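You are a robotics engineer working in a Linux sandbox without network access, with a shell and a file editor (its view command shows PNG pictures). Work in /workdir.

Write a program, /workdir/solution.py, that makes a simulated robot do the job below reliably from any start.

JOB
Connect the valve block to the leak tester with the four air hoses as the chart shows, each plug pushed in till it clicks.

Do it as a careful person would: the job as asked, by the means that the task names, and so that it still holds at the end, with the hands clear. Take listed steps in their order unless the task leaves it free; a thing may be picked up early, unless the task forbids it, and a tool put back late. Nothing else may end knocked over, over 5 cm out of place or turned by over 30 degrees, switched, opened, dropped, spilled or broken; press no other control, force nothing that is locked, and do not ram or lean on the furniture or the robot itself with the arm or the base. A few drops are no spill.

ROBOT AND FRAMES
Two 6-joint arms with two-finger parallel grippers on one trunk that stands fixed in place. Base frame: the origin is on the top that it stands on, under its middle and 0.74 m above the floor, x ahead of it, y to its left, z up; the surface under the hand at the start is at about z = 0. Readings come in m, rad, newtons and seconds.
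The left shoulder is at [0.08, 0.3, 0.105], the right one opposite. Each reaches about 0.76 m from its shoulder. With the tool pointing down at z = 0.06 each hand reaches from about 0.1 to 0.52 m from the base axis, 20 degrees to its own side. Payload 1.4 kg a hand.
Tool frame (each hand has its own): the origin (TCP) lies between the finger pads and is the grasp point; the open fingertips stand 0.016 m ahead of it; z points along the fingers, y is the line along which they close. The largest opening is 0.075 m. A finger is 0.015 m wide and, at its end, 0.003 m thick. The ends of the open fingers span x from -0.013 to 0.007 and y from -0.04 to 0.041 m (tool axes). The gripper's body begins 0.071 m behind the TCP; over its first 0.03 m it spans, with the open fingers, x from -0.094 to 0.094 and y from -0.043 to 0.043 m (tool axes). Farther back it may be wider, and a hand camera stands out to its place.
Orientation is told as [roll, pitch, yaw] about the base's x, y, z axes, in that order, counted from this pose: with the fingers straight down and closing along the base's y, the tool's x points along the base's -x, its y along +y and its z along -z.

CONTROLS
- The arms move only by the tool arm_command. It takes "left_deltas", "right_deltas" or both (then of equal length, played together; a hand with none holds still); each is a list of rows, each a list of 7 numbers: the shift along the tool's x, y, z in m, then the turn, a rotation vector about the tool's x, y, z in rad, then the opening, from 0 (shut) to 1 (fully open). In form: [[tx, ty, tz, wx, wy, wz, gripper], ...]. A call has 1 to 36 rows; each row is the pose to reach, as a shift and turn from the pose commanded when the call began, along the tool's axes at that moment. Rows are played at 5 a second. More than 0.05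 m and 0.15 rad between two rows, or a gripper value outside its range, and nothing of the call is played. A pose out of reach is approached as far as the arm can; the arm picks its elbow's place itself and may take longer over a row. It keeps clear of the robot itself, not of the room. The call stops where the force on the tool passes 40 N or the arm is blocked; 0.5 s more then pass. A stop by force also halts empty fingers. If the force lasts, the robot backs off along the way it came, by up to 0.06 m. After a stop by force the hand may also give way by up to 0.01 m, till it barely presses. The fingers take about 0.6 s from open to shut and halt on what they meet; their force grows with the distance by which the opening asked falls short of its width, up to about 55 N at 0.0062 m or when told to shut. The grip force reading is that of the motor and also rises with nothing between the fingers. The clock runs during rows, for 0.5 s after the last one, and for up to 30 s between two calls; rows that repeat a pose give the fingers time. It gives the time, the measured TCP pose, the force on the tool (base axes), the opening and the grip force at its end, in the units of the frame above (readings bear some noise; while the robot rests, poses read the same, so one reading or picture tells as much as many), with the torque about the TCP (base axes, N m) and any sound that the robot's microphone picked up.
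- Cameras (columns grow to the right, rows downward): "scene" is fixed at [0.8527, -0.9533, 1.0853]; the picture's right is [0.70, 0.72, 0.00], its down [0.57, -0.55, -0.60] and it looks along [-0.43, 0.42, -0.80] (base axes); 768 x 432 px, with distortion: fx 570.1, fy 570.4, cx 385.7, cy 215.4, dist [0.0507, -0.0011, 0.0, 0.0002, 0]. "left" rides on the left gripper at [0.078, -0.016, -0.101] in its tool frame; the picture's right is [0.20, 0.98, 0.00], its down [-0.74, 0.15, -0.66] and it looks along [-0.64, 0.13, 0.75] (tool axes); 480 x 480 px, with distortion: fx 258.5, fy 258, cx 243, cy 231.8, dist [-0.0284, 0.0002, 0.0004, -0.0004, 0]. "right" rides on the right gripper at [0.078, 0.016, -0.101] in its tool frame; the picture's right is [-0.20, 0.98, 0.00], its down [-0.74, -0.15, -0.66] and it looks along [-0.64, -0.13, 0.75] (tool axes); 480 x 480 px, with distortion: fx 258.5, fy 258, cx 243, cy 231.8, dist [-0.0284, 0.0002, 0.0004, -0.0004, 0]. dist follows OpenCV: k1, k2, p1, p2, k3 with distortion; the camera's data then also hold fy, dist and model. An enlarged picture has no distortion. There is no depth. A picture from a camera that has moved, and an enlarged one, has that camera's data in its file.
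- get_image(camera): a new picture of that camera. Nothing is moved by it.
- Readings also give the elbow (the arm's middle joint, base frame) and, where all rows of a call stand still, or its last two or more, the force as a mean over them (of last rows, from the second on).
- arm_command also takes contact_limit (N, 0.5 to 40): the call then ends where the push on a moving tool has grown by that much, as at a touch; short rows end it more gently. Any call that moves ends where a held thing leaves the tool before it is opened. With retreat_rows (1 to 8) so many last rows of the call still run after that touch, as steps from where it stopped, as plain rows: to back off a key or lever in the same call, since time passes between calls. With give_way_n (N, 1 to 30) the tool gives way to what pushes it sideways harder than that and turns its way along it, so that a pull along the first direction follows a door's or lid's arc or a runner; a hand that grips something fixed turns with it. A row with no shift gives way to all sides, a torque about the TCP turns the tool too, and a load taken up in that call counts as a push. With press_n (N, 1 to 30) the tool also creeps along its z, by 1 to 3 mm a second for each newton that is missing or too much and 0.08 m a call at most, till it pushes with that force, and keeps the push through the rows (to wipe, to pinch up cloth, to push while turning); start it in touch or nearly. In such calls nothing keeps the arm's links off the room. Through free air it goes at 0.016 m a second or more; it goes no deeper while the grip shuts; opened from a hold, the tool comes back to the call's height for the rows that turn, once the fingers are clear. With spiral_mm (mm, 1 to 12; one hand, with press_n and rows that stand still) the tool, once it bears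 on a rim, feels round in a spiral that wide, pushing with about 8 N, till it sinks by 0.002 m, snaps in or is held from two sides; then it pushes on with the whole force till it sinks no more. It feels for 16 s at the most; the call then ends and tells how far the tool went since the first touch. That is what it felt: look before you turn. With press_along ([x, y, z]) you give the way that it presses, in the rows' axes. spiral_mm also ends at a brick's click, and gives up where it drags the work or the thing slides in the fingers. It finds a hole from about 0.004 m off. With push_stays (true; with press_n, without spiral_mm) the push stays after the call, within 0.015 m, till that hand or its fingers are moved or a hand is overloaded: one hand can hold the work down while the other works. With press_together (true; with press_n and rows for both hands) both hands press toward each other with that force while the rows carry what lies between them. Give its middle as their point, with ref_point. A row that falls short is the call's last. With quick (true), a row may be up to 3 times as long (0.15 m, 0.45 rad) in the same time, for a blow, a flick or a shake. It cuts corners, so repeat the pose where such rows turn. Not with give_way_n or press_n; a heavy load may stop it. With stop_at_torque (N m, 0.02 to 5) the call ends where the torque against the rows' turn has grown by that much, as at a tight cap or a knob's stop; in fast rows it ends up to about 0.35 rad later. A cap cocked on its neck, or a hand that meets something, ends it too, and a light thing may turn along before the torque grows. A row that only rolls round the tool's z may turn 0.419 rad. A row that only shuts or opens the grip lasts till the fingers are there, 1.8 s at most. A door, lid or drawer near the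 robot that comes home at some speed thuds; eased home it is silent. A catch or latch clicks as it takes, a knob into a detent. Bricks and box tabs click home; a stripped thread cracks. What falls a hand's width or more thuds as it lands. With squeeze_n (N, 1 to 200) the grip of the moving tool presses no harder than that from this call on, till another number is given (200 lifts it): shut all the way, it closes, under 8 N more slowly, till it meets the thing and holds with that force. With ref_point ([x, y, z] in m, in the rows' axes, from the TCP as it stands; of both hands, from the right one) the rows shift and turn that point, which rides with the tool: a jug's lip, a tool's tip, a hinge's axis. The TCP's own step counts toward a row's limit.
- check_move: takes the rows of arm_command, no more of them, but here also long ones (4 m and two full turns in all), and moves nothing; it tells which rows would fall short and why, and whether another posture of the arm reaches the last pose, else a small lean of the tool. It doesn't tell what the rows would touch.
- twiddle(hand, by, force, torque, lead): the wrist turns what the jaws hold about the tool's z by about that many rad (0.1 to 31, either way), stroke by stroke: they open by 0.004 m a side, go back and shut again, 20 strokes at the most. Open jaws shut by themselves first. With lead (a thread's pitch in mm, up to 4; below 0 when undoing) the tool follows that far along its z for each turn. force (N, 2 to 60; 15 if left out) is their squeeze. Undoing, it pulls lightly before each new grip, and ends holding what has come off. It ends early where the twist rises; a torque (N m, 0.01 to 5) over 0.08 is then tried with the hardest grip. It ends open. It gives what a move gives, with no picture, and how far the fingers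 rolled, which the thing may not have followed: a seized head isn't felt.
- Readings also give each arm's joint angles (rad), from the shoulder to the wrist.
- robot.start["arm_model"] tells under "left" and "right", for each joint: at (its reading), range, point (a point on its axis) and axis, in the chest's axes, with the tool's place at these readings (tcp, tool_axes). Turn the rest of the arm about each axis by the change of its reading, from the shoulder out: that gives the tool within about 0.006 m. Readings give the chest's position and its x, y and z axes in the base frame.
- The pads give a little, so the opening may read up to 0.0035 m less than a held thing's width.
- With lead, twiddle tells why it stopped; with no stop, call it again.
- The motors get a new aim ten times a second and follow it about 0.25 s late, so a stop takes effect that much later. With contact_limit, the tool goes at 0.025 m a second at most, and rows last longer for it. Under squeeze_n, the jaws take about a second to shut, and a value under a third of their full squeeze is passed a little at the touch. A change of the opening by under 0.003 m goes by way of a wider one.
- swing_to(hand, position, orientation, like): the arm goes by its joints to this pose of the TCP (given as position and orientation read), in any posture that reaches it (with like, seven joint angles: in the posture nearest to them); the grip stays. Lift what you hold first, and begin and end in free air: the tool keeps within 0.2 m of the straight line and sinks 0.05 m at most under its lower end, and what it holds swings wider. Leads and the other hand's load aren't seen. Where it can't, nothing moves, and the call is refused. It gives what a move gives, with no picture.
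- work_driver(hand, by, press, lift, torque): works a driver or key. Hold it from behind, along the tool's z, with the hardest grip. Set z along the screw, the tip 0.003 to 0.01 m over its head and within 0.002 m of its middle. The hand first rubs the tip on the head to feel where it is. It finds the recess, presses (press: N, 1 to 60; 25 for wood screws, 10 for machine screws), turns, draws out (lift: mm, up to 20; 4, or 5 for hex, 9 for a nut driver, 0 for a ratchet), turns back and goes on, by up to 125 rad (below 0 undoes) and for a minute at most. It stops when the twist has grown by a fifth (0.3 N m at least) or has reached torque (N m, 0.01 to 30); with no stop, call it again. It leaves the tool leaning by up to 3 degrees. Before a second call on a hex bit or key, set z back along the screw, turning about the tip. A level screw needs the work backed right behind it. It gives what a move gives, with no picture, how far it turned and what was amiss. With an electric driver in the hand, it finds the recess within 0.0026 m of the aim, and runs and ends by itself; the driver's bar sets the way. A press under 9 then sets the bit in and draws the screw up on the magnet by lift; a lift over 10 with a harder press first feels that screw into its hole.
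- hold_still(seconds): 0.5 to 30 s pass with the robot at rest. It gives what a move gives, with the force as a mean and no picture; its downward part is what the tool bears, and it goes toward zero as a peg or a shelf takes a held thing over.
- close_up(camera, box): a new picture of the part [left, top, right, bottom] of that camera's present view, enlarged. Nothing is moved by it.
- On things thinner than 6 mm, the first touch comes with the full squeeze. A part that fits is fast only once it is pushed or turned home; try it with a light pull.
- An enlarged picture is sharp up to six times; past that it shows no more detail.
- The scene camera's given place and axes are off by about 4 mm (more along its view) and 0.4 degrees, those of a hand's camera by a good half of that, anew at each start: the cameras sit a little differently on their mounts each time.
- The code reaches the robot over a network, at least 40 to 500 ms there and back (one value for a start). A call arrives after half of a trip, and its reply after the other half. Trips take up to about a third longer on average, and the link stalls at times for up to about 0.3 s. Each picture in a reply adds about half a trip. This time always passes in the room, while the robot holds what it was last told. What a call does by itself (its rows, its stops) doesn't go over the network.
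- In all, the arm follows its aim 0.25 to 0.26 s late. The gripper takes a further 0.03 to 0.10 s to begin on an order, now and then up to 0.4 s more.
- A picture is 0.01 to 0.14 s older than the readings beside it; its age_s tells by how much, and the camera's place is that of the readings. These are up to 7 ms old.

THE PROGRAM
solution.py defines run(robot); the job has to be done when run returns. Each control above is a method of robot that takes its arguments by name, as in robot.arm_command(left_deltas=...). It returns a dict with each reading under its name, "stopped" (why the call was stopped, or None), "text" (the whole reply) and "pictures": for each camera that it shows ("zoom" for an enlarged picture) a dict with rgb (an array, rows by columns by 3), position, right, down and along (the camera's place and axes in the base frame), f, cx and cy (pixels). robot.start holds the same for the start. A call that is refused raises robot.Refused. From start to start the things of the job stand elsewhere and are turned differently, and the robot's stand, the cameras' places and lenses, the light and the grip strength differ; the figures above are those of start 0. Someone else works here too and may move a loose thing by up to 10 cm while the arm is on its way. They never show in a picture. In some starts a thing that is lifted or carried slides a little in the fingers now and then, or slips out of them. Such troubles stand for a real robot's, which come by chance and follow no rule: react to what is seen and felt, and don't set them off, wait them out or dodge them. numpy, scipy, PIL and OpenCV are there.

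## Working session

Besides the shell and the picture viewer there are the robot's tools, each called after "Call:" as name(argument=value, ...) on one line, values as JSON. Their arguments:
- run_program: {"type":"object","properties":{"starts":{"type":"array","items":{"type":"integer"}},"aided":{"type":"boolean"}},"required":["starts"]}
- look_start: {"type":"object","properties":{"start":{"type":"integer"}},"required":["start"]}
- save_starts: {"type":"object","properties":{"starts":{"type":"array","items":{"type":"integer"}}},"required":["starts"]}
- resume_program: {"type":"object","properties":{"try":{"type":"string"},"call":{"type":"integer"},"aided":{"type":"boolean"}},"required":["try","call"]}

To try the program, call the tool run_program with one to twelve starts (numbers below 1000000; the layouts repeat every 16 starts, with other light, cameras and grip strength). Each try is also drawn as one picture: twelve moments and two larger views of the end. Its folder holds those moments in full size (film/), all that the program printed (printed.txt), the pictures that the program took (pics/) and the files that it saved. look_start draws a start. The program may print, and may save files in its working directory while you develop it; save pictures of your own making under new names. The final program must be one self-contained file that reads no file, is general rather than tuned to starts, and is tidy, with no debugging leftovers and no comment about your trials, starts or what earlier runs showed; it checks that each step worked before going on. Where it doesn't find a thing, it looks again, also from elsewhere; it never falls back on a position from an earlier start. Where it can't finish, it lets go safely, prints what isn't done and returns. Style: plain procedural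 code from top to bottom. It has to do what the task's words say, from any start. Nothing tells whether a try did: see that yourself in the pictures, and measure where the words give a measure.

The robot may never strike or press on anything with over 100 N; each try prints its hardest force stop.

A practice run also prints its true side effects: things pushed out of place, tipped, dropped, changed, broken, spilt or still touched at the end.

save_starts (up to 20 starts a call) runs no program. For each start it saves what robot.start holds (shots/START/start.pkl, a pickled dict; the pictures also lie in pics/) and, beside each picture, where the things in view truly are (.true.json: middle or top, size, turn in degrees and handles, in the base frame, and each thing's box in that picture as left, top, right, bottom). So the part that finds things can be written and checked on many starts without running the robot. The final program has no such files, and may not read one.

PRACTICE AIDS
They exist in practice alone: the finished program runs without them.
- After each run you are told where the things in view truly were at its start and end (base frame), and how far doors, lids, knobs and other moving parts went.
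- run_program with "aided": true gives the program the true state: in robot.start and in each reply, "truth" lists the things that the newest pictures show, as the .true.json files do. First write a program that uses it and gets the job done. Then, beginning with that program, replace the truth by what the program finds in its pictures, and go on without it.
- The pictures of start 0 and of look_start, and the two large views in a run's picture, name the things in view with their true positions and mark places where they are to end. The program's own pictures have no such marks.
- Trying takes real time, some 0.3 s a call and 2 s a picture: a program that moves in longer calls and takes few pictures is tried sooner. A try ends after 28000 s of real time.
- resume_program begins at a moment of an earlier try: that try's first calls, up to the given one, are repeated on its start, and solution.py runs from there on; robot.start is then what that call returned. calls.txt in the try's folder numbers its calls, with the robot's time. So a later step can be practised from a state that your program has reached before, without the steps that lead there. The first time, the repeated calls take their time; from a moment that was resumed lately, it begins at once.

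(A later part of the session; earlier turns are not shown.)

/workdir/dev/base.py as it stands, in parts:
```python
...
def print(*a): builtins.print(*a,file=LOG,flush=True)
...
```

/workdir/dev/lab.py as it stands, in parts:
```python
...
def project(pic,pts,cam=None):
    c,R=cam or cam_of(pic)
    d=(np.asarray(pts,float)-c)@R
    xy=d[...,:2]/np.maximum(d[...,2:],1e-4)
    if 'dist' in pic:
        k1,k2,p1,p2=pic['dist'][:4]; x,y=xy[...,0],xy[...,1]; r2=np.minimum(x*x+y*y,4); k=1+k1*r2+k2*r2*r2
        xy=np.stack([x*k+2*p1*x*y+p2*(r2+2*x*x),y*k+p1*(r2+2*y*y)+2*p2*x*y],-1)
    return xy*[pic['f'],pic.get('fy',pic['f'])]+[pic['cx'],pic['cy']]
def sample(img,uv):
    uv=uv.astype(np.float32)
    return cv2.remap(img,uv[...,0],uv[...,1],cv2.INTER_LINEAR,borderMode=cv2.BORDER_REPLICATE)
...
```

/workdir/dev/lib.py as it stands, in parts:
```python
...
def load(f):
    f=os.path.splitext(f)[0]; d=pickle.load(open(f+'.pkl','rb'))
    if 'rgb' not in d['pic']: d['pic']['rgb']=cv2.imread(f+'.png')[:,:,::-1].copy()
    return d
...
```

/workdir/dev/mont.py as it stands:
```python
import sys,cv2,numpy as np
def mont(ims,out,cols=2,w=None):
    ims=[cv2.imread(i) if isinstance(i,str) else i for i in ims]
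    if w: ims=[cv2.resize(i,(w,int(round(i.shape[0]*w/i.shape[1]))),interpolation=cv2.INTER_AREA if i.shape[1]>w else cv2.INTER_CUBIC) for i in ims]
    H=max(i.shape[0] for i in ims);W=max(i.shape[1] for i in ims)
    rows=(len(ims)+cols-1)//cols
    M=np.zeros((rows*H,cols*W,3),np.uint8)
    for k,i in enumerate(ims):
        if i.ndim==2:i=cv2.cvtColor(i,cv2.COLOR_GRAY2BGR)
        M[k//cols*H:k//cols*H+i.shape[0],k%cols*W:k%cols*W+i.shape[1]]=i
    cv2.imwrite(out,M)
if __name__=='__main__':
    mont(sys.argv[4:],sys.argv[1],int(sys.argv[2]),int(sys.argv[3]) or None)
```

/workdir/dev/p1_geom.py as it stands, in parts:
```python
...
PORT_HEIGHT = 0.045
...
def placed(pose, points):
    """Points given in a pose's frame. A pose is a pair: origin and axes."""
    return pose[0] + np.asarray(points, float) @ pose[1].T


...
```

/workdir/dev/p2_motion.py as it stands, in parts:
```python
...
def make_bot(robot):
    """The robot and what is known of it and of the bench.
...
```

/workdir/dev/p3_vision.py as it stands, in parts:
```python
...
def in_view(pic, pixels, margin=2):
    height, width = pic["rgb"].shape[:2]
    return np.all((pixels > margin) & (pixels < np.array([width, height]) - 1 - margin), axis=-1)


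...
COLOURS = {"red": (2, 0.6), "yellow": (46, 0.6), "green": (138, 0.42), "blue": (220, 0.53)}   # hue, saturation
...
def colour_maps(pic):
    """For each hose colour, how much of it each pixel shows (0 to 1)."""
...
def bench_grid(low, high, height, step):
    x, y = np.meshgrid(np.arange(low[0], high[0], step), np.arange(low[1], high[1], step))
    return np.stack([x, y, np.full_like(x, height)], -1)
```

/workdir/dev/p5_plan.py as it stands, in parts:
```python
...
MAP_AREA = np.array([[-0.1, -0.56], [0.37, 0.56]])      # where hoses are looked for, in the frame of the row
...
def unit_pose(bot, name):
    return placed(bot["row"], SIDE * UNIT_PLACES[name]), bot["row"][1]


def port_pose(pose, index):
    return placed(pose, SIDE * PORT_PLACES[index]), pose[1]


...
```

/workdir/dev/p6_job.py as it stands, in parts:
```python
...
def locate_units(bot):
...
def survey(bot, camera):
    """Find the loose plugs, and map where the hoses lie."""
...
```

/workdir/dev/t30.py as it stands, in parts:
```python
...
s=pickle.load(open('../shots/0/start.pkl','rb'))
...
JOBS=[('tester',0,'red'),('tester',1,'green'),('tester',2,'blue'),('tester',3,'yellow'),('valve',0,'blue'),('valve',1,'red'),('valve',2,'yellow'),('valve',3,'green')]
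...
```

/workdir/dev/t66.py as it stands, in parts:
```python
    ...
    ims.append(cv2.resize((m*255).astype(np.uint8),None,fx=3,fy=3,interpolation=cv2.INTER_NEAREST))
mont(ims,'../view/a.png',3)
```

```bash
cd /workdir/dev; cat p2_motion.py; grep -n "def " p1_geom.py p3_vision.py p4_scene.py
```

```text
# ---------------------------------------------------------------- motion

HANDS = ("left", "right")
FULL_OPENING = 0.075
JOINT_STIFFNESS = np.array([80.0, 80.0, 80.0, 10.0, 10.0, 10.0])
JOINT_PLAY = np.array([0.008, 0.024, 0.015, 0.018, 0.016, 0.020])   # how far friction lets each joint trail
PARKED = np.array([0, -0.42, 1.85, 1.47, np.pi / 2, 0])


def make_bot(robot):
    """The robot and what is known of it and of the bench.

    For each hand, "q" holds the joint angles as read and "aim" as commanded. "model" turns them into the poses
    of readings and commands, "arm" into true poses, such as "pose".
    """
    start = robot.start
    bot = {"robot": robot, "reading": start, "clicks": 0, "q": {}, "aim": {}, "pose": {},
           "row": None, "chart": None, "scene shift": np.zeros(3), "hand error": np.zeros(3),
           "done": {}, "seated": {}, "slid": [], "unlatched": {},
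           "tries": [], "moved": None, "laid": {}, "failed": [], "missed": [], "reversed": [],
           "model": {hand: arm_model(start, hand) for hand in HANDS},
           "arm": {hand: arm_model(start, hand) for hand in HANDS},
           "mount": {hand: relative(read_pose(start, hand), camera_pose(start["pictures"][hand])) for hand in HANDS},
           "opening": {hand: FULL_OPENING for hand in HANDS}, "bumps": {hand: [] for hand in HANDS},
           "held": {hand: (usual_tip(GRIP_PITCH), GRIP_PITCH) for hand in HANDS},
           "lag": {hand: np.array([-JOINT_PLAY, JOINT_PLAY]) for hand in HANDS}}
    for hand in HANDS:
        note_pose(bot, hand, read_pose(start, hand))
    return bot


def read_pose(reading, hand):
    R = Rotation.from_euler("xyz", reading[hand + "_orientation"]).as_matrix() @ TOOL_DOWN
    return np.array(reading[hand + "_position"]), R


def note_pose(bot, hand, pose):
    bot["q"][hand] = inverse(bot["model"][hand], *pose)
    bot["pose"][hand] = forward(bot["arm"][hand], bot["q"][hand])[:2]


def call(bot, control, **arguments):
    reply = getattr(bot["robot"], control)(**arguments)
    if "right_position" in reply:
        bot["reading"] = reply
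        for hand in HANDS:
            note_pose(bot, hand, read_pose(reply, hand))
    heard = [line for line in reply["text"].splitlines() if line.startswith("heard")]
    bot["clicks"] += any("snap" in line or "click" in line for line in heard)
    return reply


def reset_aims(bot):
    """Make the commanded poses known again, which a stop changes for both hands: rows count from them."""
    for hand in HANDS:
        position, R = read_pose(bot["reading"], hand)
        bot["aim"][hand] = inverse(bot["model"][hand], position, R)
        try:
            call(bot, "swing_to", hand=hand, position=position.tolist(), like=bot["reading"][hand + "_joint angles"],
                 orientation=Rotation.from_matrix(R @ TOOL_DOWN).as_euler("xyz").tolist())
        except bot["robot"].Refused:
            pass


def play(bot, hand, steps, opening=None):
    """Command these joint angles, one set a row. Returns whether all of them were played."""
    if opening is not None:
        bot["opening"][hand] = opening
    model, grip = bot["model"][hand], float(np.clip(bot["opening"][hand] / FULL_OPENING, 0, 1))
    for first in range(0, len(steps), 36):
        part, start = steps[first:first + 36], forward(model, bot["aim"][hand])[:2]
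        moves = [relative(forward(model, q)[:2], start) for q in part]
        reply = call(bot, "arm_command",
                     **{hand + "_deltas": [[*shift.tolist(), *turn_of(R).tolist(), grip] for shift, R in moves]})
        if reply["stopped"] or hand + " hand out of reach" in reply["text"]:
            reset_aims(bot)
            return False
        bot["aim"][hand] = part[-1]
    return True


def play_route(bot, hand, route, opening=None):
    """Go through the joint angles, in rows short enough to be accepted."""
    model, steps = bot["model"][hand], [bot["aim"][hand]]
    for goal in np.clip(route, model["low"] - ELBOW_RESERVE, model["high"]):
        for count in range(2, 100):
            leg = np.linspace(steps[-1], goal, count)
            tcp, R = forward(model, leg)[:2]
            cosines = (np.sum(R[1:] * R[:-1], axis=(1, 2)) - 1) / 2
            if np.linalg.norm(np.diff(tcp, axis=0), axis=1).max() < 0.048 and cosines.min() > np.cos(0.145):
                break
        steps += list(leg[1:])
    return play(bot, hand, steps[1:], opening)


def straight_route(arm, start, goal, step):
    """Joint angles along the straight line from one pose to another."""
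    spin = turn_of(goal[1] @ start[1].T)
    count = int(max(1, np.ceil(np.linalg.norm(goal[0] - start[0]) / step), np.ceil(np.linalg.norm(spin) / 0.13)))
    return [inverse(arm, start[0] + (goal[0] - start[0]) * s, turn(spin * s) @ start[1])
            for s in np.arange(1, count + 1) / count]


def set_opening(bot, hand, opening):
    play(bot, hand, [bot["aim"][hand]], opening)
    return bot["reading"][hand + "_opening"]


def nudge(bot, hand, position, R, step=0.01, learn=True):
    """Short straight move to a pose. Each joint is led by as much as it was last seen to trail."""
    lag, route = bot["lag"][hand], straight_route(bot["arm"][hand], bot["pose"][hand], (position, R), step)
    change = route[-1] - bot["q"][hand]
    moving, way = np.abs(change) > 0.0015, (change > 0).astype(int)
    lead = np.where(moving, lag[way, range(6)], bot["aim"][hand] - bot["q"][hand])
    done = play_route(bot, hand, [q + lead for q in route + route[-1:]])
    if np.linalg.norm(bot["pose"][hand][0] - position) > 0.02 and np.linalg.norm(bot["reading"][hand + "_force"]) > 12:
        return False      # something holds the hand back
    if done and learn:
        usual = (2 * way - 1) * JOINT_PLAY
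        trail = np.clip(bot["aim"][hand] - bot["q"][hand], usual - JOINT_PLAY, usual + JOINT_PLAY)
        lag[way[moving], np.flatnonzero(moving)] = trail[moving]
    return done


def rise(bot, hand, height=0.05):
    """Lift the hand straight up or, too far out for that, by the shoulder."""
    arm, (position, R) = bot["arm"][hand], bot["pose"][hand]
    if slack(arm, inverse(arm, position + UP * height, R) + ELBOW_RESERVE / 2) > 0:
        return nudge(bot, hand, position + UP * height, R, 0.02, learn=False)
    return play_route(bot, hand, [resting(bot, hand) - [0, 2.2 * height + JOINT_PLAY[1], 0, 0, 0, 0]])


def resting(bot, hand):
    """Joint angles to command so that the arm stays where it is without pushing."""
    return bot["q"][hand] + bot["lag"][hand].mean(0)


def lean(arm, q, point, force):
    """Joint angles to command so that the soft arm, resting at q, pushes with that force at that point."""
    _, _, points, axes = forward(arm, q)
    return q + np.cross(axes, point - points) @ force / JOINT_STIFFNESS


def travel(bot, hand, goal, opening=None):
    """Go to these joint angles through free air, by the shortest of many routes that keeps off everything."""
    arm, random = bot["arm"][hand], np.random.default_rng(0)
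    start, daring = bot["aim"][hand], np.linspace(0, 1, 240)[:, None, None]
    shares = (1 - daring) * [[1 / 3], [2 / 3]] + daring * np.sort(random.uniform(size=(240, 2, 6)), axis=1)
    detours = daring * random.uniform([-0.3, -0.6, -0.8, -0.3, 0, 0], [0.2, 0.2, 0.3, 0.3, 0, 0], (240, 2, 6))
    vias = np.clip(start + (goal - start) * shares + detours, arm["low"], arm["high"])
    corners = np.concatenate([start + 0 * daring, vias, goal + 0 * daring], axis=1)
    q = np.array([np.interp(np.linspace(0, 3, 28), range(4), weights) for weights in np.eye(4)]).T @ corners
    tcp = forward(arm, q)[0]
    clear = clearance(arm, q, max(opening or 0, bot["opening"][hand], PLUG_WIDTH), obstacles(bot))
    clear = np.minimum(clear, tcp[..., 2] - 0.04)
    for bump in bot["bumps"][hand]:
        clear = np.minimum(clear, 0.1 * np.abs(q - bump)[..., :3].max(-1) - 0.01)
    wanted = np.minimum(0.035, np.minimum(*[clear[0, k] + 0.25 * np.linalg.norm(tcp - tcp[0, k], axis=-1)
                                            for k in (0, -1)]))
    length = np.linalg.norm(np.diff(tcp, axis=1), axis=-1).sum(1) + 0.1 * np.abs(np.diff(q, axis=1)).max(-1).sum(1)
    best = np.argmin(length + 30 * np.maximum(wanted - clear, 0).max(1))
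    if clear[best].min() < min(0, *clear[0, [0, -1]]) - 0.003:
        return False
    arrived = play_route(bot, hand, corners[best, 1:], opening)
    if not arrived:
        bot["bumps"][hand].append(bot["q"][hand])
    return arrived


def park(bot, hand):
    if np.abs(bot["aim"][hand] - PARKED).max() > 0.05 and not travel(bot, hand, PARKED) and rise(bot, hand):
        travel(bot, hand, PARKED)


def park_both(bot):
    for hand in HANDS:
        park(bot, hand)


p1_geom.py:36:def unit(v):
p1_geom.py:40:def wrap(angle):
p1_geom.py:44:def level(heading):
p1_geom.py:49:def heading_of(v):
p1_geom.py:53:def turn(vector):
p1_geom.py:58:def turn_of(matrix):
p1_geom.py:63:def turns(axis, angles):
p1_geom.py:69:def applied(matrices, vectors):
p1_geom.py:73:def placed(pose, points):
p1_geom.py:78:def chained(frame, pose):
p1_geom.py:82:def relative(pose, frame):
p1_geom.py:87:def combinations(*values):
p1_geom.py:92:def camera_axes(pic):
p1_geom.py:96:def camera_pose(pic):
p1_geom.py:100:def tool_axes(heading, pitch=0.0, roll=0.0):
p1_geom.py:115:def arm_model(start, hand):
p1_geom.py:130:def forward(arm, q):
p1_geom.py:143:def inverse(arm, position, R):
p1_geom.py:163:def slack(arm, q):
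p1_geom.py:168:def fingertip_drop(R, opening):
p1_geom.py:174:def arm_spheres(arm, q, opening):
p1_geom.py:193:def clearance(arm, q, opening, boxes):
p3_vision.py:3:def look(bot, camera, box=None):
p3_vision.py:21:def zoom_on(bot, camera, pic, points):
p3_vision.py:29:def box_corners(low, high):
p3_vision.py:33:def project(pic, points):
p3_vision.py:46:def at_height(pic, pixels, height):
p3_vision.py:55:def sample(image, pixels):
p3_vision.py:63:def in_view(pic, pixels, margin=2):
p3_vision.py:68:def behind_box(eye, points, low, high):
p3_vision.py:76:def edge_samples(segments, step):
p3_vision.py:86:def edge_normals(pic, points, tangents):
p3_vision.py:93:def fit_edges(pic, image, edges, pose, reaches, firmness):
p3_vision.py:138:def label_outlines(name, shift=0.0):
p3_vision.py:144:def outline_edges(outlines, step):
p3_vision.py:148:def draw_outlines(outlines, cell, x_range, y_range):
p3_vision.py:158:def search_label(pic, outlines, pose, y_range, cell, spread, yaws, rises):
p3_vision.py:180:def fit_label(pic, outlines, pose, boxes=()):
p3_vision.py:192:def find_label(pic, name, pose, near):
p3_vision.py:215:def plug_corners():
p3_vision.py:221:def plug_edges(eye):
p3_vision.py:238:def find_held_plug(pic, tool, pitch):
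p3_vision.py:262:def colour_maps(pic):
p3_vision.py:279:def pixels_per_metre(pic, points):
p3_vision.py:283:def without_glare(pic, image, point):
p3_vision.py:289:def plug_outlines(pic, centre, heading):
p3_vision.py:299:def match_plug(pic, image, centre, headings, fineness):
p3_vision.py:319:def find_plugs(pic, image, places):
p3_vision.py:340:def bench_grid(low, high, height, step):
p4_scene.py:11:def find_row(bot, camera):
p4_scene.py:32:def levelled(pic, row):
p4_scene.py:40:def chart_axes(heading):
p4_scene.py:47:def search_chart(pic):
p4_scene.py:67:def match_print(pic, chart, name, row):
p4_scene.py:89:def best_order(scores):
p4_scene.py:96:def read_chart(bot, camera):
```

```bash
cd /workdir/dev; cat > t70.py <<'E'
from lib import *
import re,lib
from multiprocessing import Pool
def maps_of(ds,row):
    cells=placed(row,bench_grid(*MAP_AREA,0.004-PORT_HEIGHT,0.004)); M={c:np.zeros(cells.shape[:2]) for c in COLOURS}
    for z in ds:
        px=project(z,cells); seen=in_view(z,px)
        for c,im in colour_maps(z).items(): M[c]=np.maximum(M[c],sample(im,px)*seen)
    loc=(cells-row[0])@row[1]; out={}
    for c in COLOURS:
        p=loc[(M[c]>0.5)&(loc[...,0]<0.308)&(loc[...,0]>0.02)][:,:2]; out[c]=p.astype(np.float32)
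    return out
def one(run):
    S=[];pics=[]
    for l in open(run+'/log.txt'):
        m=re.match(r'\s+#(\d+) pic (\S+_sz?) ',l)
        if m: pics.append(m.group(2))
        if l.startswith(('plan_step ((','final')):
            m=re.search(r"\(\('(\w+)', (\d), '(\w+)'\), '([\w ]+)'\)",l)
            ds=[load(run+'/'+p) for p in pics[-2:]]
            S.append((m and m.groups(),dict(ds[0]['done']),maps_of([dict(x['pic'],position=x['pic']['position']+x['shift']) for x in ds],ds[0]['row'])))
    return run,S
if __name__=='__main__':
    runs=[r for r in sorted(glob.glob('../runs/0*')) if r[8:11] in('037','040','042','043','049')]
    t=time.time()
    with Pool(2) as p: R=dict(p.map(one,runs))
    pickle.dump(R,open('t70.pkl','wb')); print(time.time()-t)
E
OMP_NUM_THREADS=1 timeout 560 python3 t70.py
cat > t71.py <<'E'
import pickle,numpy as np
R=pickle.load(open('t70.pkl','rb'))
def edge(p): return (p[:,0]-0.5*np.maximum(np.abs(p[:,1])-0.22,0)).max() if len(p) else 0
def raw(p): return p[:,0].max() if len(p) else 0
rows=[]
for run,S in R.items():
    for n,((st,done,M),(_,done2,M2)) in enumerate(zip(S,S[1:]),1):
        if not st: continue
        begun=st[2] in done.values()
        for c in M:
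            if c!=st[2] and list(done.values()).count(c)<2:
                rows.append((edge(M[c]),raw(M[c]),edge(M2[c]),raw(M2[c]),run[8:],n,st,begun,c,list(done.values()).count(c)))
print(len(rows))
for r in sorted(rows,reverse=True):
    if r[0]>0.24 or r[3]>0.29: print('%.3f %.3f -> %.3f %.3f'%r[:4],*r[4:])
E
python3 t71.py
```

```text
44.293269634246826
1252
0.304 0.304 -> 0.304 0.304 049_start266 20 ('valve', '3', 'green', 'plug in') False red 1
0.304 0.304 -> 0.304 0.304 049_start266 7 ('tester', '3', 'yellow', 'plug in') True red 1
0.304 0.304 -> 0.304 0.304 049_start266 6 ('valve', '1', 'red', 'move hose') True yellow 1
0.304 0.304 -> 0.304 0.304 043_start234 8 ('valve', '0', 'blue', 'move plug') False red 1
0.304 0.304 -> 0.304 0.304 043_start234 7 ('tester', '3', 'yellow', 'move hose') True red 1
0.300 0.300 -> 0.300 0.300 043_start250 19 ('valve', '1', 'red', 'haul') True yellow 1
0.288 0.288 -> 0.292 0.292 037_start161 7 ('tester', '3', 'yellow', 'plug in') True green 0
0.288 0.288 -> 0.284 0.284 043_start250 8 ('valve', '1', 'red', 'haul') True yellow 1
0.284 0.284 -> 0.268 0.268 043_start250 9 ('valve', '1', 'red', 'haul') True yellow 1
0.280 0.280 -> 0.304 0.304 049_start266 5 ('valve', '1', 'red', 'move hose') True yellow 1
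0.268 0.268 -> 0.268 0.268 043_start202 8 ('tester', '1', 'green', 'plug in') False yellow 1
0.268 0.268 -> 0.268 0.268 043_start202 7 ('tester', '1', 'green', 'move plug') False yellow 1
0.268 0.268 -> 0.268 0.268 043_start202 6 ('valve', '1', 'red', 'plug in') True yellow 1
0.268 0.268 -> 0.260 0.260 043_start250 10 ('valve', '1', 'red', 'haul') True yellow 1
0.264 0.264 -> 0.288 0.288 043_start250 7 ('valve', '1', 'red', 'haul') True yellow 1
0.264 0.264 -> 0.260 0.260 043_start218 6 ('valve', '1', 'red', 'plug in') True yellow 1
0.264 0.264 -> 0.096 0.096 040_start183 8 ('valve', '0', 'blue', 'plug in') True yellow 0
0.260 0.260 -> 0.264 0.264 037_start171 8 ('tester', '2', 'blue', 'plug in') True yellow 0
0.260 0.260 -> 0.260 0.260 043_start250 13 ('valve', '1', 'red', 'haul') True yellow 1
0.260 0.260 -> 0.260 0.260 037_start171 7 ('valve', '0', 'blue', 'plug in') False yellow 0
0.260 0.260 -> 0.256 0.256 043_start218 9 ('tester', '1', 'green', 'plug in') False yellow 1
0.260 0.260 -> 0.252 0.252 043_start250 11 ('valve', '1', 'red', 'haul') True yellow 1
0.260 0.260 -> 0.216 0.216 043_start250 14 ('valve', '1', 'red', 'haul') True yellow 1
0.256 0.256 -> 0.260 0.260 043_start218 8 ('tester', '1', 'green', 'move plug') False yellow 1
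0.256 0.256 -> 0.256 0.256 043_start234 12 ('valve', '1', 'red', 'haul') True yellow 1
0.256 0.256 -> 0.256 0.256 043_start234 11 ('valve', '1', 'red', 'haul') True yellow 1
0.256 0.256 -> 0.240 0.240 043_start234 13 ('valve', '1', 'red', 'haul') True yellow 1
0.252 0.252 -> 0.260 0.260 043_start250 12 ('valve', '1', 'red', 'move plug') True yellow 1
0.252 0.252 -> 0.252 0.252 049_start205 10 ('tester', '3', 'yellow', 'plug in') True green 1
0.252 0.252 -> 0.252 0.252 043_start250 4 ('valve', '2', 'yellow', 'move plug') False red 1
0.252 0.252 -> 0.248 0.248 037_start170 5 ('valve', '1', 'red', 'plug in') True yellow 1
0.252 0.252 -> 0.244 0.244 043_start250 5 ('valve', '2', 'yellow', 'move plug') False red 1
0.252 0.252 -> 0.240 0.240 043_start234 9 ('valve', '1', 'red', 'haul') True yellow 1
0.248 0.248 -> 0.252 0.252 049_start205 9 ('valve', '2', 'yellow', 'plug in') False green 1
0.248 0.248 -> 0.252 0.252 037_start170 7 ('tester', '1', 'green', 'plug in') False yellow 1
0.248 0.248 -> 0.248 0.248 049_start250 10 ('tester', '1', 'green', 'plug in') True yellow 0
0.248 0.248 -> 0.248 0.248 037_start170 6 ('tester', '1', 'green', 'move plug') False yellow 1
0.244 0.244 -> 0.304 0.304 043_start250 6 ('valve', '2', 'yellow', 'plug in') False red 1
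0.244 0.244 -> 0.276 0.276 043_start192 5 ('tester', '1', 'green', 'plug in') True red 0
0.244 0.244 -> 0.260 0.260 049_start205 7 ('tester', '2', 'blue', 'plug in') True green 1
0.244 0.244 -> 0.252 0.252 043_start234 17 ('valve', '1', 'red', 'plug in') True yellow 1
0.244 0.244 -> 0.248 0.248 037_start170 11 ('tester', '2', 'blue', 'plug in') True green 1
0.244 0.244 -> 0.244 0.244 040_start184 6 ('valve', '0', 'blue', 'plug in') True green 1
0.244 0.244 -> 0.244 0.244 037_start170 10 ('valve', '0', 'blue', 'plug in') False green 1
0.244 0.244 -> 0.244 0.244 037_start161 5 ('tester', '3', 'yellow', 'plug in') True green 0
0.228 0.228 -> 0.300 0.300 043_start250 18 ('valve', '1', 'red', 'haul') True yellow 1
0.224 0.224 -> 0.304 0.304 042_start186 3 ('valve', '2', 'yellow', 'plug in') False red 1
0.210 0.216 -> 0.304 0.304 043_start234 6 ('valve', '2', 'yellow', 'plug in') False red 1
0.208 0.208 -> 0.304 0.304 049_start266 4 ('valve', '2', 'yellow', 'plug in') False red 1
```

```bash
cd /workdir/dev; sed -n 1,30p p3_vision.py; sed -n 1,45p p4_scene.py; python3 top.py 040_start183 5 6 7 8 9 10; ./st.sh 040_start183 | cut -c1-220 | head -40
```

```text
# ---------------------------------------------------------------- pictures

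def look(bot, camera, box=None):
    """A new picture, with the camera's place corrected as far as its error is known."""
    if box is None:
        reply = call(bot, "get_image", camera=camera)
    else:
        reply = call(bot, "close_up", camera=camera, box=[float(edge) for edge in box])
    pic = next(iter(reply["pictures"].values()))
    position, axes = camera_pose(pic)
    if camera in HANDS:
        tool = chained((position, axes), bot["mount"][camera])
        note_pose(bot, camera, tool)
        position, axes = chained(bot["pose"][camera], relative((position, axes), tool))
    else:
        position = position + bot["scene shift"]
    bot["picture"] = dict(pic, position=position, right=axes[:, 0], down=axes[:, 1], along=axes[:, 2])
    return bot["picture"]


def zoom_on(bot, camera, pic, points):
    """An enlarged picture of that part of pic which shows the points."""
    pixels, size = project(pic, points), np.array(pic["rgb"].shape[1::-1])
    span = np.clip(np.ptp(pixels, axis=0), size / 6, size)
    low = np.clip((pixels.min(0) + pixels.max(0) - span) / 2, 0, size - span)
    return look(bot, camera, [*low, *(low + span)])


def box_corners(low, high):
    return np.array(list(itertools.product(*zip(low, high))))
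# ---------------------------------------------------------------- the units and the chart

BENCH = (-0.25, -1.05), (0.7, 0.6)
CHART_HEIGHT = 0.115    # of the middle of its coloured bars
CHART_LEAN = 0.52
CHART_ROWS = 0.0463 * np.array([-1.5, -0.5, 0.5, 1.5])
BAR_SIZE = (0.179, 0.027)
CHART_CELLS = {"valve": (-0.143, 0.023), "tester": (0.142, 0.029)}      # place across the chart, height of the print


def find_row(bot, camera):
    """Pose of the middle of the row of ports, as this camera's data make it appear, or None."""
    outlines = [outline for name, place in UNIT_PLACES.items() for outline in label_outlines(name, place)]
    pic = look(bot, camera)
    centre = (np.array([0.35, -0.2, PORT_HEIGHT]), np.eye(3))
    best = (None, 0.72)
    tried = []
    for guess in search_label(pic, outlines, centre, (-0.23, 0.23), 0.002, 0.4, np.arange(-0.6, 0.61, 0.04), [0]):
        if len(tried) == 8 or best[1] > 0.8:
            break
        if all(np.linalg.norm(guess[0] - place) > 0.04 for place in tried):
            tried.append(guess[0])
            zoom = zoom_on(bot, camera, pic, placed(guess, box_corners((-0.06, -0.24, 0.037), (0.03, 0.24, 0.037))))
            closer = search_label(zoom, outlines, guess, (-0.215, 0.215), 0.0006, 0.04,
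                                  np.arange(-0.12, 0.121, 0.015), np.arange(-0.018, 0.02, 0.009))
            for pose, share in (fit_label(zoom, outlines, rough) for rough in closer[:4]):
                if share > best[1] and abs(pose[0][2] - PORT_HEIGHT) < 0.035:
                    best = (pose, share)
    return best[0]


def levelled(pic, row):
    """The shift of the camera that brings the apparent row to its true height, and the row's pose after it."""
    ray = unit(row[0] - pic["position"])
    doubt = np.eye(3) + 2 * np.outer(ray, ray)      # distances along the view are the less certain
    shift = doubt[2] / doubt[2, 2] * (PORT_HEIGHT - row[0][2])
    return shift, (row[0] + shift, turns(UP, heading_of(row[1][:, 1]) - np.pi / 2))


def chart_axes(heading):
    """Across the chart, down it and into it, for a chart that faces that way."""
    across = level(heading + np.pi / 2)
    down = level(heading) * np.sin(CHART_LEAN) - UP * np.cos(CHART_LEAN)
    return np.array([across, down, np.cross(across, down)]).T

== 040_start183
 1 t1 r plug l c1.95 (594,-4,86) b00 [96 -35 20]>266,24,140,-35,0 g OK t=86 =47
 2 v2 r in r c1.39 (560,-513,289) b00 [269 3 -20]>-10 g P OK t=146 =88
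 3 t1 r in r c0.85 (280,11,124) b00 [144 3 5]>5 g nolabel P OK t=218 =142
 4 v4 g in r c0.05 (483,-488,274) b00 [269 3 0]>-7 g P OK t=281 =189
 5 t2 g plug l c0.02 (450,100,114) b00 [114 -5 0]>270,50,140,-5,0 g OK t=321 =212
 6 t2 g in r c0.10 (269,50,139) b00 [134 3 5]>10 g P OK t=381 =253
 7 t3 b in l c0.01 (374,77,88) b00 [88 3 0]>-37 g P OK t=443 =297
 8 v1 b in r c0.36 (297,-616,239) b00 [230 3 10]>-7 g P OK t=507 =344
 9 v3 y in r c0.54 (392,-640,266) b00 [251 3 0]>-10 g P OK t=569 =388
10 t4 y plug r c0.29 (342,-37,99) b00 [289 -10 -5]>307,-7,320,-10,0 g OK t=612 =408
11 t4 y in l c1.34 (314,-22,111) b00 [137 3 -10]>-29 g P OK t=683 =460
```

View /workdir/view/a.png

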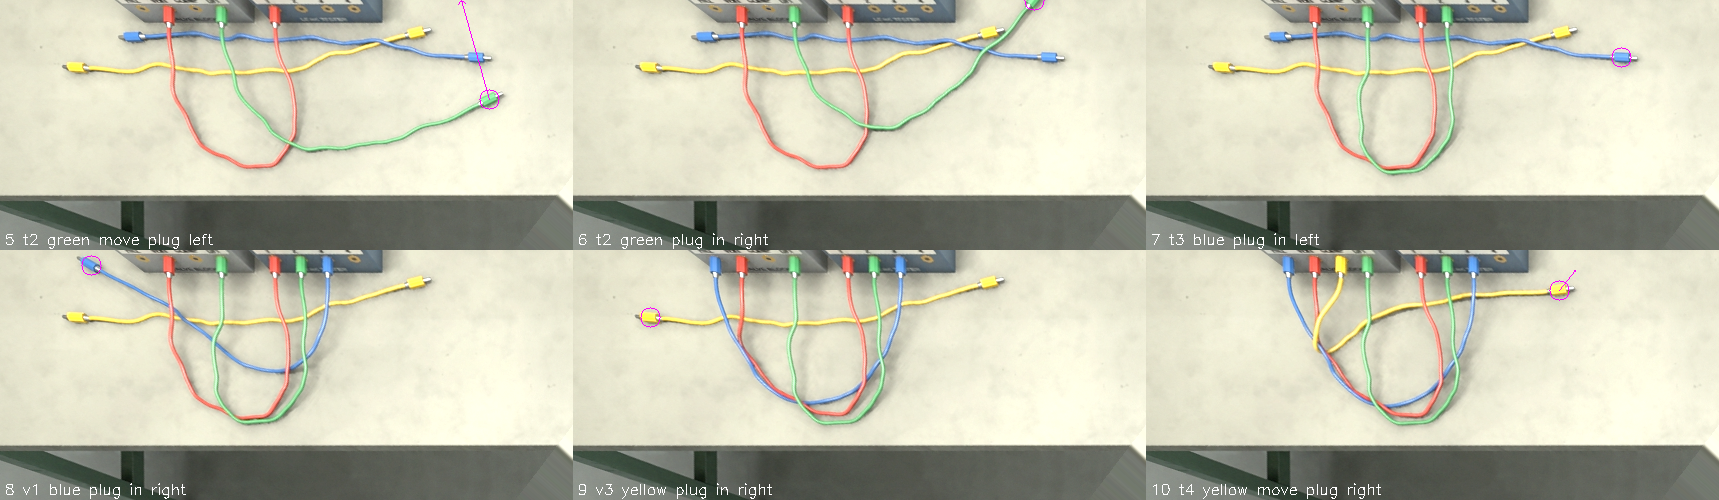

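```bash
cd /workdir/dev; cat > fin.py <<'E'
from t30 import *
from multiprocessing import Pool
def pics_of(run):
    fs=sorted(glob.glob('../runs/%s/pics/*.png'%run),key=lambda f:int(os.path.basename(f).split('_')[0]))
    return [(os.path.basename(f)[:-4].split('_')[1],f) for f in fs if not os.path.basename(f).startswith('000')]
def rd(f):
    p={k:(np.array(v) if isinstance(v,list) else v) for k,v in json.load(open(f[:-4]+'.json')).items()}; p['rgb']=cv2.imread(f)[:,:,::-1].copy(); return p
def feed(bot,files):
    it=iter(files)
    def look(*a):
        p=rd(next(it)); p['position']=p['position']+bot['scene shift']; bot['picture']=p; return p
    lib.look=look
def base(run):
    P=pics_of(run); bot=make_bot(R); lib.viewpoints=lambda b:['scene']
    f='fin_%s.pkl'%run
    if not os.path.exists(f):
        feed(bot,[f for k,f in P if k in('scene','zoom')]); locate_units(bot)
        steps=[];done={}
        for i,(k,f_) in enumerate(P):
            if k=='scene' and [x[0] for x in P[i+1:i+3]]==['zoom','zoom'] and i>3: steps.append(i)
        out=[]
        body=np.mgrid[0.006:0.022:0.005,-0.008:0.009:0.002,-0.004:0.005:0.004].reshape(3,4,-1).T
        for i in steps:
            done={}
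            if P[i-2][0]=='scene':
                feed(bot,[P[i-1][1]]); pic=lib.look(); maps=colour_maps(pic)
                for name,index,c in JOBS:
                    px=project(pic,placed(port_pose(unit_pose(bot,name),index),body))
                    if sample(maps[c],px).mean()>0.35: done[name,index]=c
            out.append(([x[1] for x in P[i:i+3]],done))
        pickle.dump((bot['row'],bot['scene shift'],out),open(f,'wb'))
    bot['row'],bot['scene shift'],out=pickle.load(open(f,'rb'))
    return bot,out
def fin_step(run,N):
    bot,out=base(run); files,bot['done']=out[N-1]; 
    R.start['pictures']['scene']=rd(files[0]); feed(bot,files); survey(bot,'scene'); return bot
def tops(run,which=None):
    bot,out=base(run); ims=[]
    X,Y=np.meshgrid(np.arange(0.22,0.70,0.0025),np.arange(-0.78,0.25,0.0025),indexing='ij'); G=np.stack([X,Y,0*X+0.005],-1)
    for n,(files,done) in enumerate(out,1):
        if which and n not in which: continue
        feed(bot,files); im=None
        for _ in files:
            p=lib.look(); uv=project(p,G); v=sample(p['rgb'],uv); m=in_view(p,uv)
            if im is None: im=v
            im[m]=v[m]
        im=(255*(im[:,:,::-1]/np.percentile(im,97)).clip(0,1)**0.8).astype(np.uint8).copy()
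        cv2.putText(im,'%s %d d%d p%s'%(run[9:],n,len(done),os.path.basename(files[0]).split('_')[0]),(4,186),0,0.45,(255,255,255),1); ims.append(im)
    return ims
def sheet(ims,cols=4):
    while len(ims)%cols: ims.append(0*ims[0])
    cv2.imwrite('../view/a.png',np.vstack([np.hstack(ims[k:k+cols]) for k in range(0,len(ims),cols)]))
def info(run):
    bot,out=base(run); return run,[(int(os.path.basename(f[0]).split('_')[0]),len(d)) for f,d in out]
if __name__=='__main__':
    if sys.argv[1]=='all':
        with Pool(2) as p:
            for r,o in p.map(info,[os.path.basename(r) for r in sorted(glob.glob('../runs/%s_*'%sys.argv[2]))]): print(r,len(o),' '.join('%d:%d'%x for x in o[:24]))
    else: sheet(tops(sys.argv[1],[int(a) for a in sys.argv[2:]]))
E
OMP_NUM_THREADS=1 python3 fin.py all 052; python3 fin.py 052_start304 $(seq 1 20)
```

```text
052_start300 14 20:0 45:0 94:1 121:1 166:2 211:3 259:4 281:4 324:5 374:6 434:7 456:7 478:7 500:7
052_start301 11 20:0 42:0 93:1 145:2 190:3 234:4 284:5 306:5 355:6 378:6 427:7
052_start302 10 20:0 72:1 99:1 271:2 317:3 365:4 409:5 457:6 517:7 541:7
052_start303 16 20:0 71:1 99:1 152:2 179:2 249:2 329:3 349:3 392:4 441:5 494:6 541:7 545:0 552:0 559:0 586:7
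052_start304 43 20:0 47:0 75:0 104:0 128:0 206:1 226:1 252:1 470:1 593:1 612:1 667:2 694:2 741:3 805:4 849:5 880:5 904:5 923:5 951:5 973:5 989:5 1008:5 1036:5
052_start305 11 20:0 46:0 114:1 163:2 210:3 265:4 313:5 336:5 386:6 434:7 457:7
052_start306 11 20:0 69:1 97:1 147:2 192:3 217:3 261:4 319:5 366:6 413:7 435:7
052_start307 16 20:0 68:1 96:1 144:2 167:2 215:3 239:3 286:4 334:5 356:5 366:5 409:6 451:7 455:0 462:0 469:0
052_start308 11 20:0 42:0 93:1 142:2 170:2 220:3 269:4 291:4 348:5 396:6 443:7
052_start309 10 20:0 47:0 95:1 143:2 191:3 212:3 257:4 306:5 353:6 417:7
052_start310 11 20:0 43:0 95:1 146:2 171:2 216:3 263:4 309:5 353:6 397:7 419:7
052_start314 14 20:0 42:0 70:0 118:2 144:2 191:3 216:3 263:4 306:5 350:6 369:6 389:6 437:7 482:8
```

View /workdir/view/a.png

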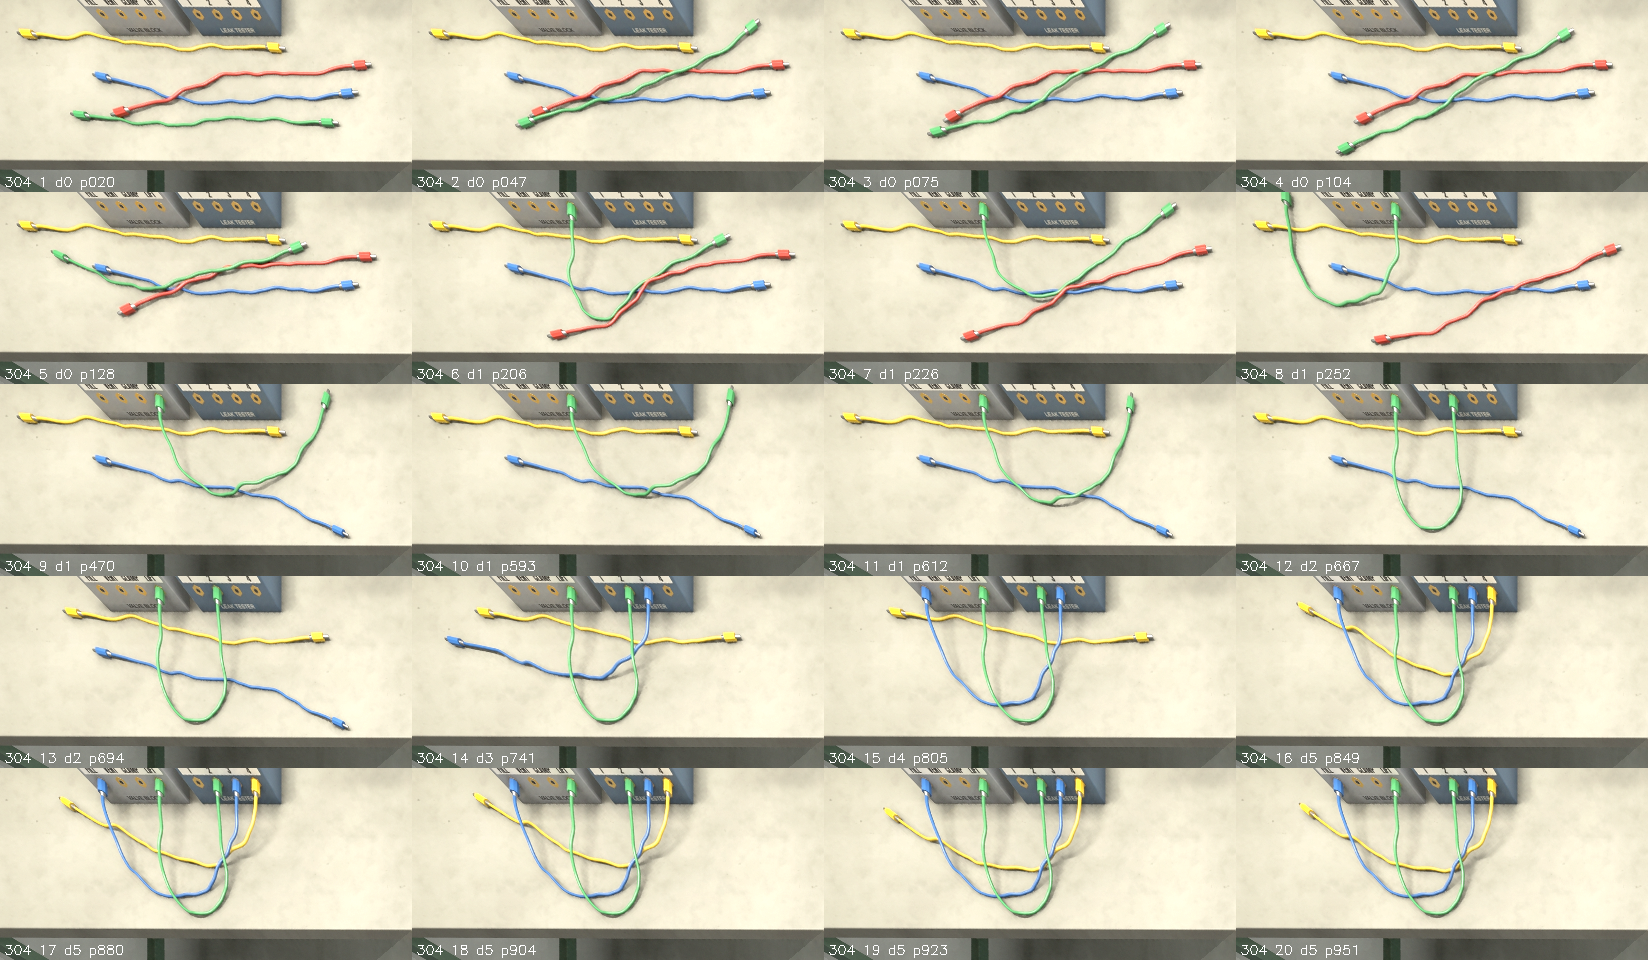

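```bash
cd /workdir/dev; P=../runs/052_start304/pics; ls $P | grep -v json | sort -n | awk -F_ '$1<253' | tr '\n' ' '; F=$(ls $P | grep -v json | sort -n | awk -F_ '($1>50 && $1<75)||($1>77&&$1<104)||($1>228&&$1<250)||$1==13||$1==18' | sed "s|^|$P/|"); python3 mont.py /workdir/view/a.png 6 280 $F; echo; echo $F | tr ' ' '\n' | xargs -n1 basename | tr '\n' ' '
```

```text
000_left.png 000_right.png 000_scene.png 008_scene.png 009_zoom.png 010_scene.png 011_zoom.png 013_left.png 018_right.png 020_scene.png 021_zoom.png 022_zoom.png 025_left.png 027_left.png 029_left.png 047_scene.png 048_zoom.png 049_zoom.png 052_right.png 054_right.png 056_right.png 062_zoom.png 075_scene.png 076_zoom.png 077_zoom.png 080_right.png 082_right.png 090_zoom.png 104_scene.png 105_zoom.png 106_zoom.png 108_right.png 111_right.png 113_right.png 128_scene.png 129_zoom.png 130_zoom.png 132_right.png 134_right.png 137_right.png 141_zoom.png 150_zoom.png 154_zoom.png 156_right.png 158_right.png 160_right.png 162_right.png 165_right.png 168_right.png 170_right.png 172_right.png 174_right.png 177_right.png 179_right.png 181_right.png 183_right.png 185_right.png 187_right.png 189_right.png 192_right.png 194_right.png 196_right.png 198_right.png 204_scene.png 205_zoom.png 206_scene.png 207_zoom.png 208_zoom.png 210_left.png 212_left.png 224_scene.png 225_zoom.png 226_scene.png 227_zoom.png 228_zoom.png 230_right.png 232_right.png 238_zoom.png 241_zoom.png 250_scene.png 251_zoom.png 252_scene.png 
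013_left.png 018_right.png 052_right.png 054_right.png 056_right.png 062_zoom.png 080_right.png 082_right.png 090_zoom.png 230_right.png 232_right.png 238_zoom.png 241_zoom.png 
```

View /workdir/view/a.png

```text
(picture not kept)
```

```bash
cd /workdir/dev; sed -n 76,260p p3_vision.py
```

```text
def edge_samples(segments, step):
    """Points and tangents along line segments."""
    points, tangents = [], []
    for a, b in segments:
        count = max(1, int(np.linalg.norm(b - a) / step))
        points += [a + (b - a) * (k + 0.5) / count for k in range(count)]
        tangents += [unit(b - a)] * count
    return np.array(points), np.array(tangents)


def edge_normals(pic, points, tangents):
    pixels = project(pic, points)
    along = project(pic, points + 1e-4 * tangents) - pixels
    along /= np.linalg.norm(along, axis=-1, keepdims=True)
    return pixels, np.stack([-along[..., 1], along[..., 0]], -1)


def fit_edges(pic, image, edges, pose, reaches, firmness):
    """Move a pose till its model edges lie on the picture's. Returns the pose and the share of edges that do.

    In a grey image the edges must be brighter to their right; in a colour image any step counts.
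    firmness holds the turns about the pose's own axes near where they began.
    """
    origin, axes = pose
    for reach in reaches:
        points = placed((origin, axes), edges[0])
        pixels, normals = edge_normals(pic, points, edges[1] @ axes.T)
        seen = in_view(pic, pixels, reach + 2)
        if seen.sum() < 30:
            return pose, 0.0
        points, pixels, normals = points[seen], pixels[seen], normals[seen]
        offsets = np.arange(-reach - 1, reach + 1.1, 0.5)
        profile = sample(image, pixels[:, None] + offsets[None, :, None] * normals[:, None])
        slope, offsets = profile[:, 2:] - profile[:, :-2], offsets[1:-1]
        slope = slope if slope.ndim == 2 else np.linalg.norm(slope, axis=-1)
        best = np.argmax(slope * (1 - 0.3 * (offsets / reach) ** 2), axis=1)
        peak = slope[np.arange(len(best)), best]
        crest = np.maximum(slope - 0.6 * peak[:, None], 0) * (np.abs(offsets - offsets[best, None]) <= 2)
        found = crest @ offsets / (crest.sum(1) + 1e-9)
        clear = (peak > 0.35 * np.median(peak)) & (np.abs(offsets[best]) < reach)
        middle = points.mean(0)
        moves = [np.broadcast_to(axis, points.shape) for axis in np.eye(3)]
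        moves += [np.cross(axis, points - middle) for axis in axes.T]
        J = np.array([np.sum((project(pic, points + 1e-5 * move) - pixels) * normals, 1) / 1e-5 for move in moves]
                     + [np.ones(len(points))]).T      # the last unknown: by how much blur shifts all edges
        prior = np.diag([1e3, 1e3, 1e3, *firmness, 1 if image.ndim == 2 else 1e6])
        turned = np.r_[0, 0, 0, turn_of(pose[1].T @ axes), 0]
        weight = clear * 1.0
        for _ in range(5):
            step = np.linalg.solve((J.T * weight) @ J + prior, (J.T * weight) @ found - prior @ turned)
            miss = found - J @ step
            weight = clear / (1 + (miss / (0.2 * reach)) ** 2)
        spin = turn(axes @ step[3:6])
        origin, axes = middle + step[:3] + spin @ (origin - middle), spin @ axes
    return (origin, axes), np.mean(clear & (np.abs(miss) < 0.35 * reaches[-1]))


# ---------------------------------------------------------------- the labels on the units

LABEL_HEIGHT = 0.037   # of the strip on top of a unit, over its ports


def label_outlines(name, shift=0.0):
    """Outlines of the strip and its print, in the unit's frame: from the middle of its ports, x out of its face."""
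    return [np.c_[np.reshape(outline, (-1, 2)) * 1e-5 + [0, shift], np.full(len(outline) // 2, LABEL_HEIGHT)]
            for outline in LABELS[name]]


def outline_edges(outlines, step):
    return edge_samples([pair for outline in outlines for pair in zip(outline, np.roll(outline, -1, 0))], step)


def draw_outlines(outlines, cell, x_range, y_range):
    """A strip as it reads, in cells of that size: rows along the unit's x, columns along its y."""
    corner = np.array([y_range[0], x_range[0]])
    size = np.round(np.array([x_range[1] - x_range[0], y_range[1] - y_range[0]]) / cell).astype(int)
    fine = np.zeros(size * 4, np.uint8)
    cv2.fillPoly(fine, [np.round(((outline[:, 1::-1] - corner) * 4 / cell - 0.5) * 16).astype(np.int32)
                        for outline in outlines], 255, shift=4)
    return cv2.resize(fine, None, fx=0.25, fy=0.25, interpolation=cv2.INTER_AREA).astype(np.float32)


def search_label(pic, outlines, pose, y_range, cell, spread, yaws, rises):
    """Rough poses near pose, best first, at which that stretch of the label matches the picture."""
    grey = pic["rgb"].astype(np.float32).mean(2)
    x_range = (-0.023 - 6 * cell, -0.005 + 6 * cell)
    template = cv2.GaussianBlur(draw_outlines(outlines, cell, x_range, y_range), (0, 0), 1.5)
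    y, x = np.meshgrid(np.arange(y_range[0] - spread, y_range[1] + spread, cell) + cell / 2,
                       np.arange(x_range[0] - spread, x_range[1] + spread, cell) + cell / 2)
    grid = np.stack([x, y, np.full_like(x, LABEL_HEIGHT)], -1)
    pivot = np.array([np.mean(x_range), np.mean(y_range), LABEL_HEIGHT])
    matches = []
    for rise, yaw in itertools.product(rises, yaws):
        axes = pose[1] @ turn(UP * yaw)
        origin = placed(pose, pivot) - axes @ pivot + UP * rise
        view = cv2.GaussianBlur(sample(grey, project(pic, placed((origin, axes), grid))), (0, 0), 1.5)
        scores = cv2.matchTemplate(view, template, cv2.TM_CCOEFF_NORMED)
        for _ in range(2):
            _, score, _, (column, row) = cv2.minMaxLoc(scores)
            matches.append((score, (origin + axes @ [row * cell - spread, column * cell - spread, 0], axes)))
            cv2.circle(scores, (column, row), int(0.015 / cell), -1, -1)
    return [match[1] for match in sorted(matches, key=lambda match: -match[0])]


def fit_label(pic, outlines, pose, boxes=()):
    """fit_edges for a label, leaving out what the boxes hide and what is seen at a grazing angle."""
    points, tangents = outline_edges(outlines, 0.0006)
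    eye = relative(camera_pose(pic), pose)[0]
    steepness = (eye[2] - LABEL_HEIGHT) / np.linalg.norm(points - eye, axis=1)
    shown = steepness > min(0.35, 0.6 * steepness.max())
    for low, high in boxes:
        shown &= ~behind_box(eye, points, np.array(low), np.array(high))
    sharp = cv2.GaussianBlur(pic["rgb"].astype(np.float32).mean(2), (0, 0), 0.7)
    return fit_edges(pic, sharp, (points[shown], tangents[shown]), pose, (8, 6, 4, 3, 2, 2), (20, 20, 20))


def find_label(pic, name, pose, near):
    """Pose of a unit as a hand camera's data make it appear, or None. It is expected at pose, the hand at near."""
    outlines, boxes = label_outlines(name), UNIT_BOXES[name][1:]
    centre = np.clip(((0.6 * near + 0.4 * pic["position"] - pose[0]) @ pose[1])[1], -0.06, 0.06)
    fits = [fit_label(pic, outlines, pose, boxes)]
    for tilt in (0, 0.1, -0.1):
        if max(share for _, share in fits) < 0.88:
            guesses = search_label(pic, outlines, (pose[0], pose[1] @ turn(AHEAD * tilt)),
                                   (max(-0.1, centre - 0.06), min(0.1, centre + 0.06)), 0.0005, 0.04,
                                   np.arange(-0.15, 0.16, 0.05), np.arange(-0.018, 0.02, 0.006))
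            fits += [fit_label(pic, outlines, guess, boxes) for guess in guesses[:3]]
    found, share = max(fits, key=lambda fit: fit[1])
    return found if share > 0.8 else None


# ---------------------------------------------------------------- plugs

PLUG_FLATS = 0.01475    # across its eight-sided body, between the middles of the bevels
PLUG_BODY = 0.0256
PLUG_TIP = 0.015
TIP_RADIUS = 0.0031


def plug_corners():
    """Corners of the body's front face. A plug's frame lies in that face, x along the tip, z down."""
    angles = np.pi / 8 + np.arange(8) * np.pi / 4
    return PLUG_FLATS / 2 / np.cos(np.pi / 8) * np.stack([0 * angles, np.sin(angles), -np.cos(angles)], -1)


def plug_edges(eye):
    """The edges of a gripped plug that show from eye, given in the plug's frame."""
    corners, side = plug_corners(), unit(np.cross(eye, AHEAD))
    facing = [unit(corners[k - 1] + corners[k]) @ unit(eye - corners[k]) > 0.1 for k in range(8)]
    segments = [(s * side * TIP_RADIUS + AHEAD * 0.002, s * side * TIP_RADIUS + AHEAD * 0.011) for s in (-1, 1)]
    for k in range(8):
        a, b = 0.9 * corners[k - 1] + 0.1 * corners[k], 0.1 * corners[k - 1] + 0.9 * corners[k]
        if (a + b) @ eye > 0 or abs((a + b) @ side) / 2 > TIP_RADIUS + 0.001:
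            segments.append((a, b))
        if facing[k]:
            segments.append((a - AHEAD * PLUG_BODY, b - AHEAD * PLUG_BODY))
        sides_seen = int(facing[k]) + int(facing[(k + 1) % 8])
        if sides_seen:
            segments.append((corners[k] - AHEAD * 0.001, corners[k] - AHEAD * (0.012 if sides_seen == 2 else 0.005)))
    return edge_samples(segments, 0.0008)


def find_held_plug(pic, tool, pitch):
    """Pose of the gripped plug in the tool's frame, and the share of its edges seen; pitch is the expected one."""
    image = np.sqrt(pic["rgb"].astype(np.float32) + 4)
    soft, sharp = cv2.GaussianBlur(image, (0, 0), 2.5), cv2.GaussianBlur(image, (0, 0), 1.2)
    places = placed(tool, np.mgrid[0.004:0.026:7e-4, -0.003:0.0031:1e-3, 0.001:0.0181:7e-4].reshape(3, -1).T)
    guesses = []
    for tilt, spin in itertools.product(pitch + np.arange(-0.3, 0.31, 0.1), (-0.26, 0, 0.26)):
        axes = tool[1] @ turn([0, tilt, 0]) @ turn([spin, 0, 0])
        edges = plug_edges((pic["position"] - placed(tool, [0.015, 0, 0.008])) @ axes)
        points = places[:, None] + edges[0][::3] @ axes.T
        pixels, normals = project(pic, points), edge_normals(pic, points[len(points) // 2], edges[1][::3] @ axes.T)[1]
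        steps = np.linalg.norm(sample(soft, pixels + 2 * normals) - sample(soft, pixels - 2 * normals), axis=-1)
        score = np.minimum(steps, 1.5).mean(1)
        guesses.append((score.max(), edges, (places[score.argmax()], axes)))
    guesses.sort(key=lambda guess: -guess[0])
    fits = [fit_edges(pic, sharp, edges, pose, (8, 6, 4, 4), (300, 300, 1e4)) for _, edges, pose in guesses[:6]]
    pose, share = max(fits, key=lambda fit: fit[1])
    return relative(pose, tool), share


COLOURS = {"red": (2, 0.6), "yellow": (46, 0.6), "green": (138, 0.42), "blue": (220, 0.53)}   # hue, saturation
PLUG_HEIGHT = 0.0075    # of its axis, as it lies on the bench
```

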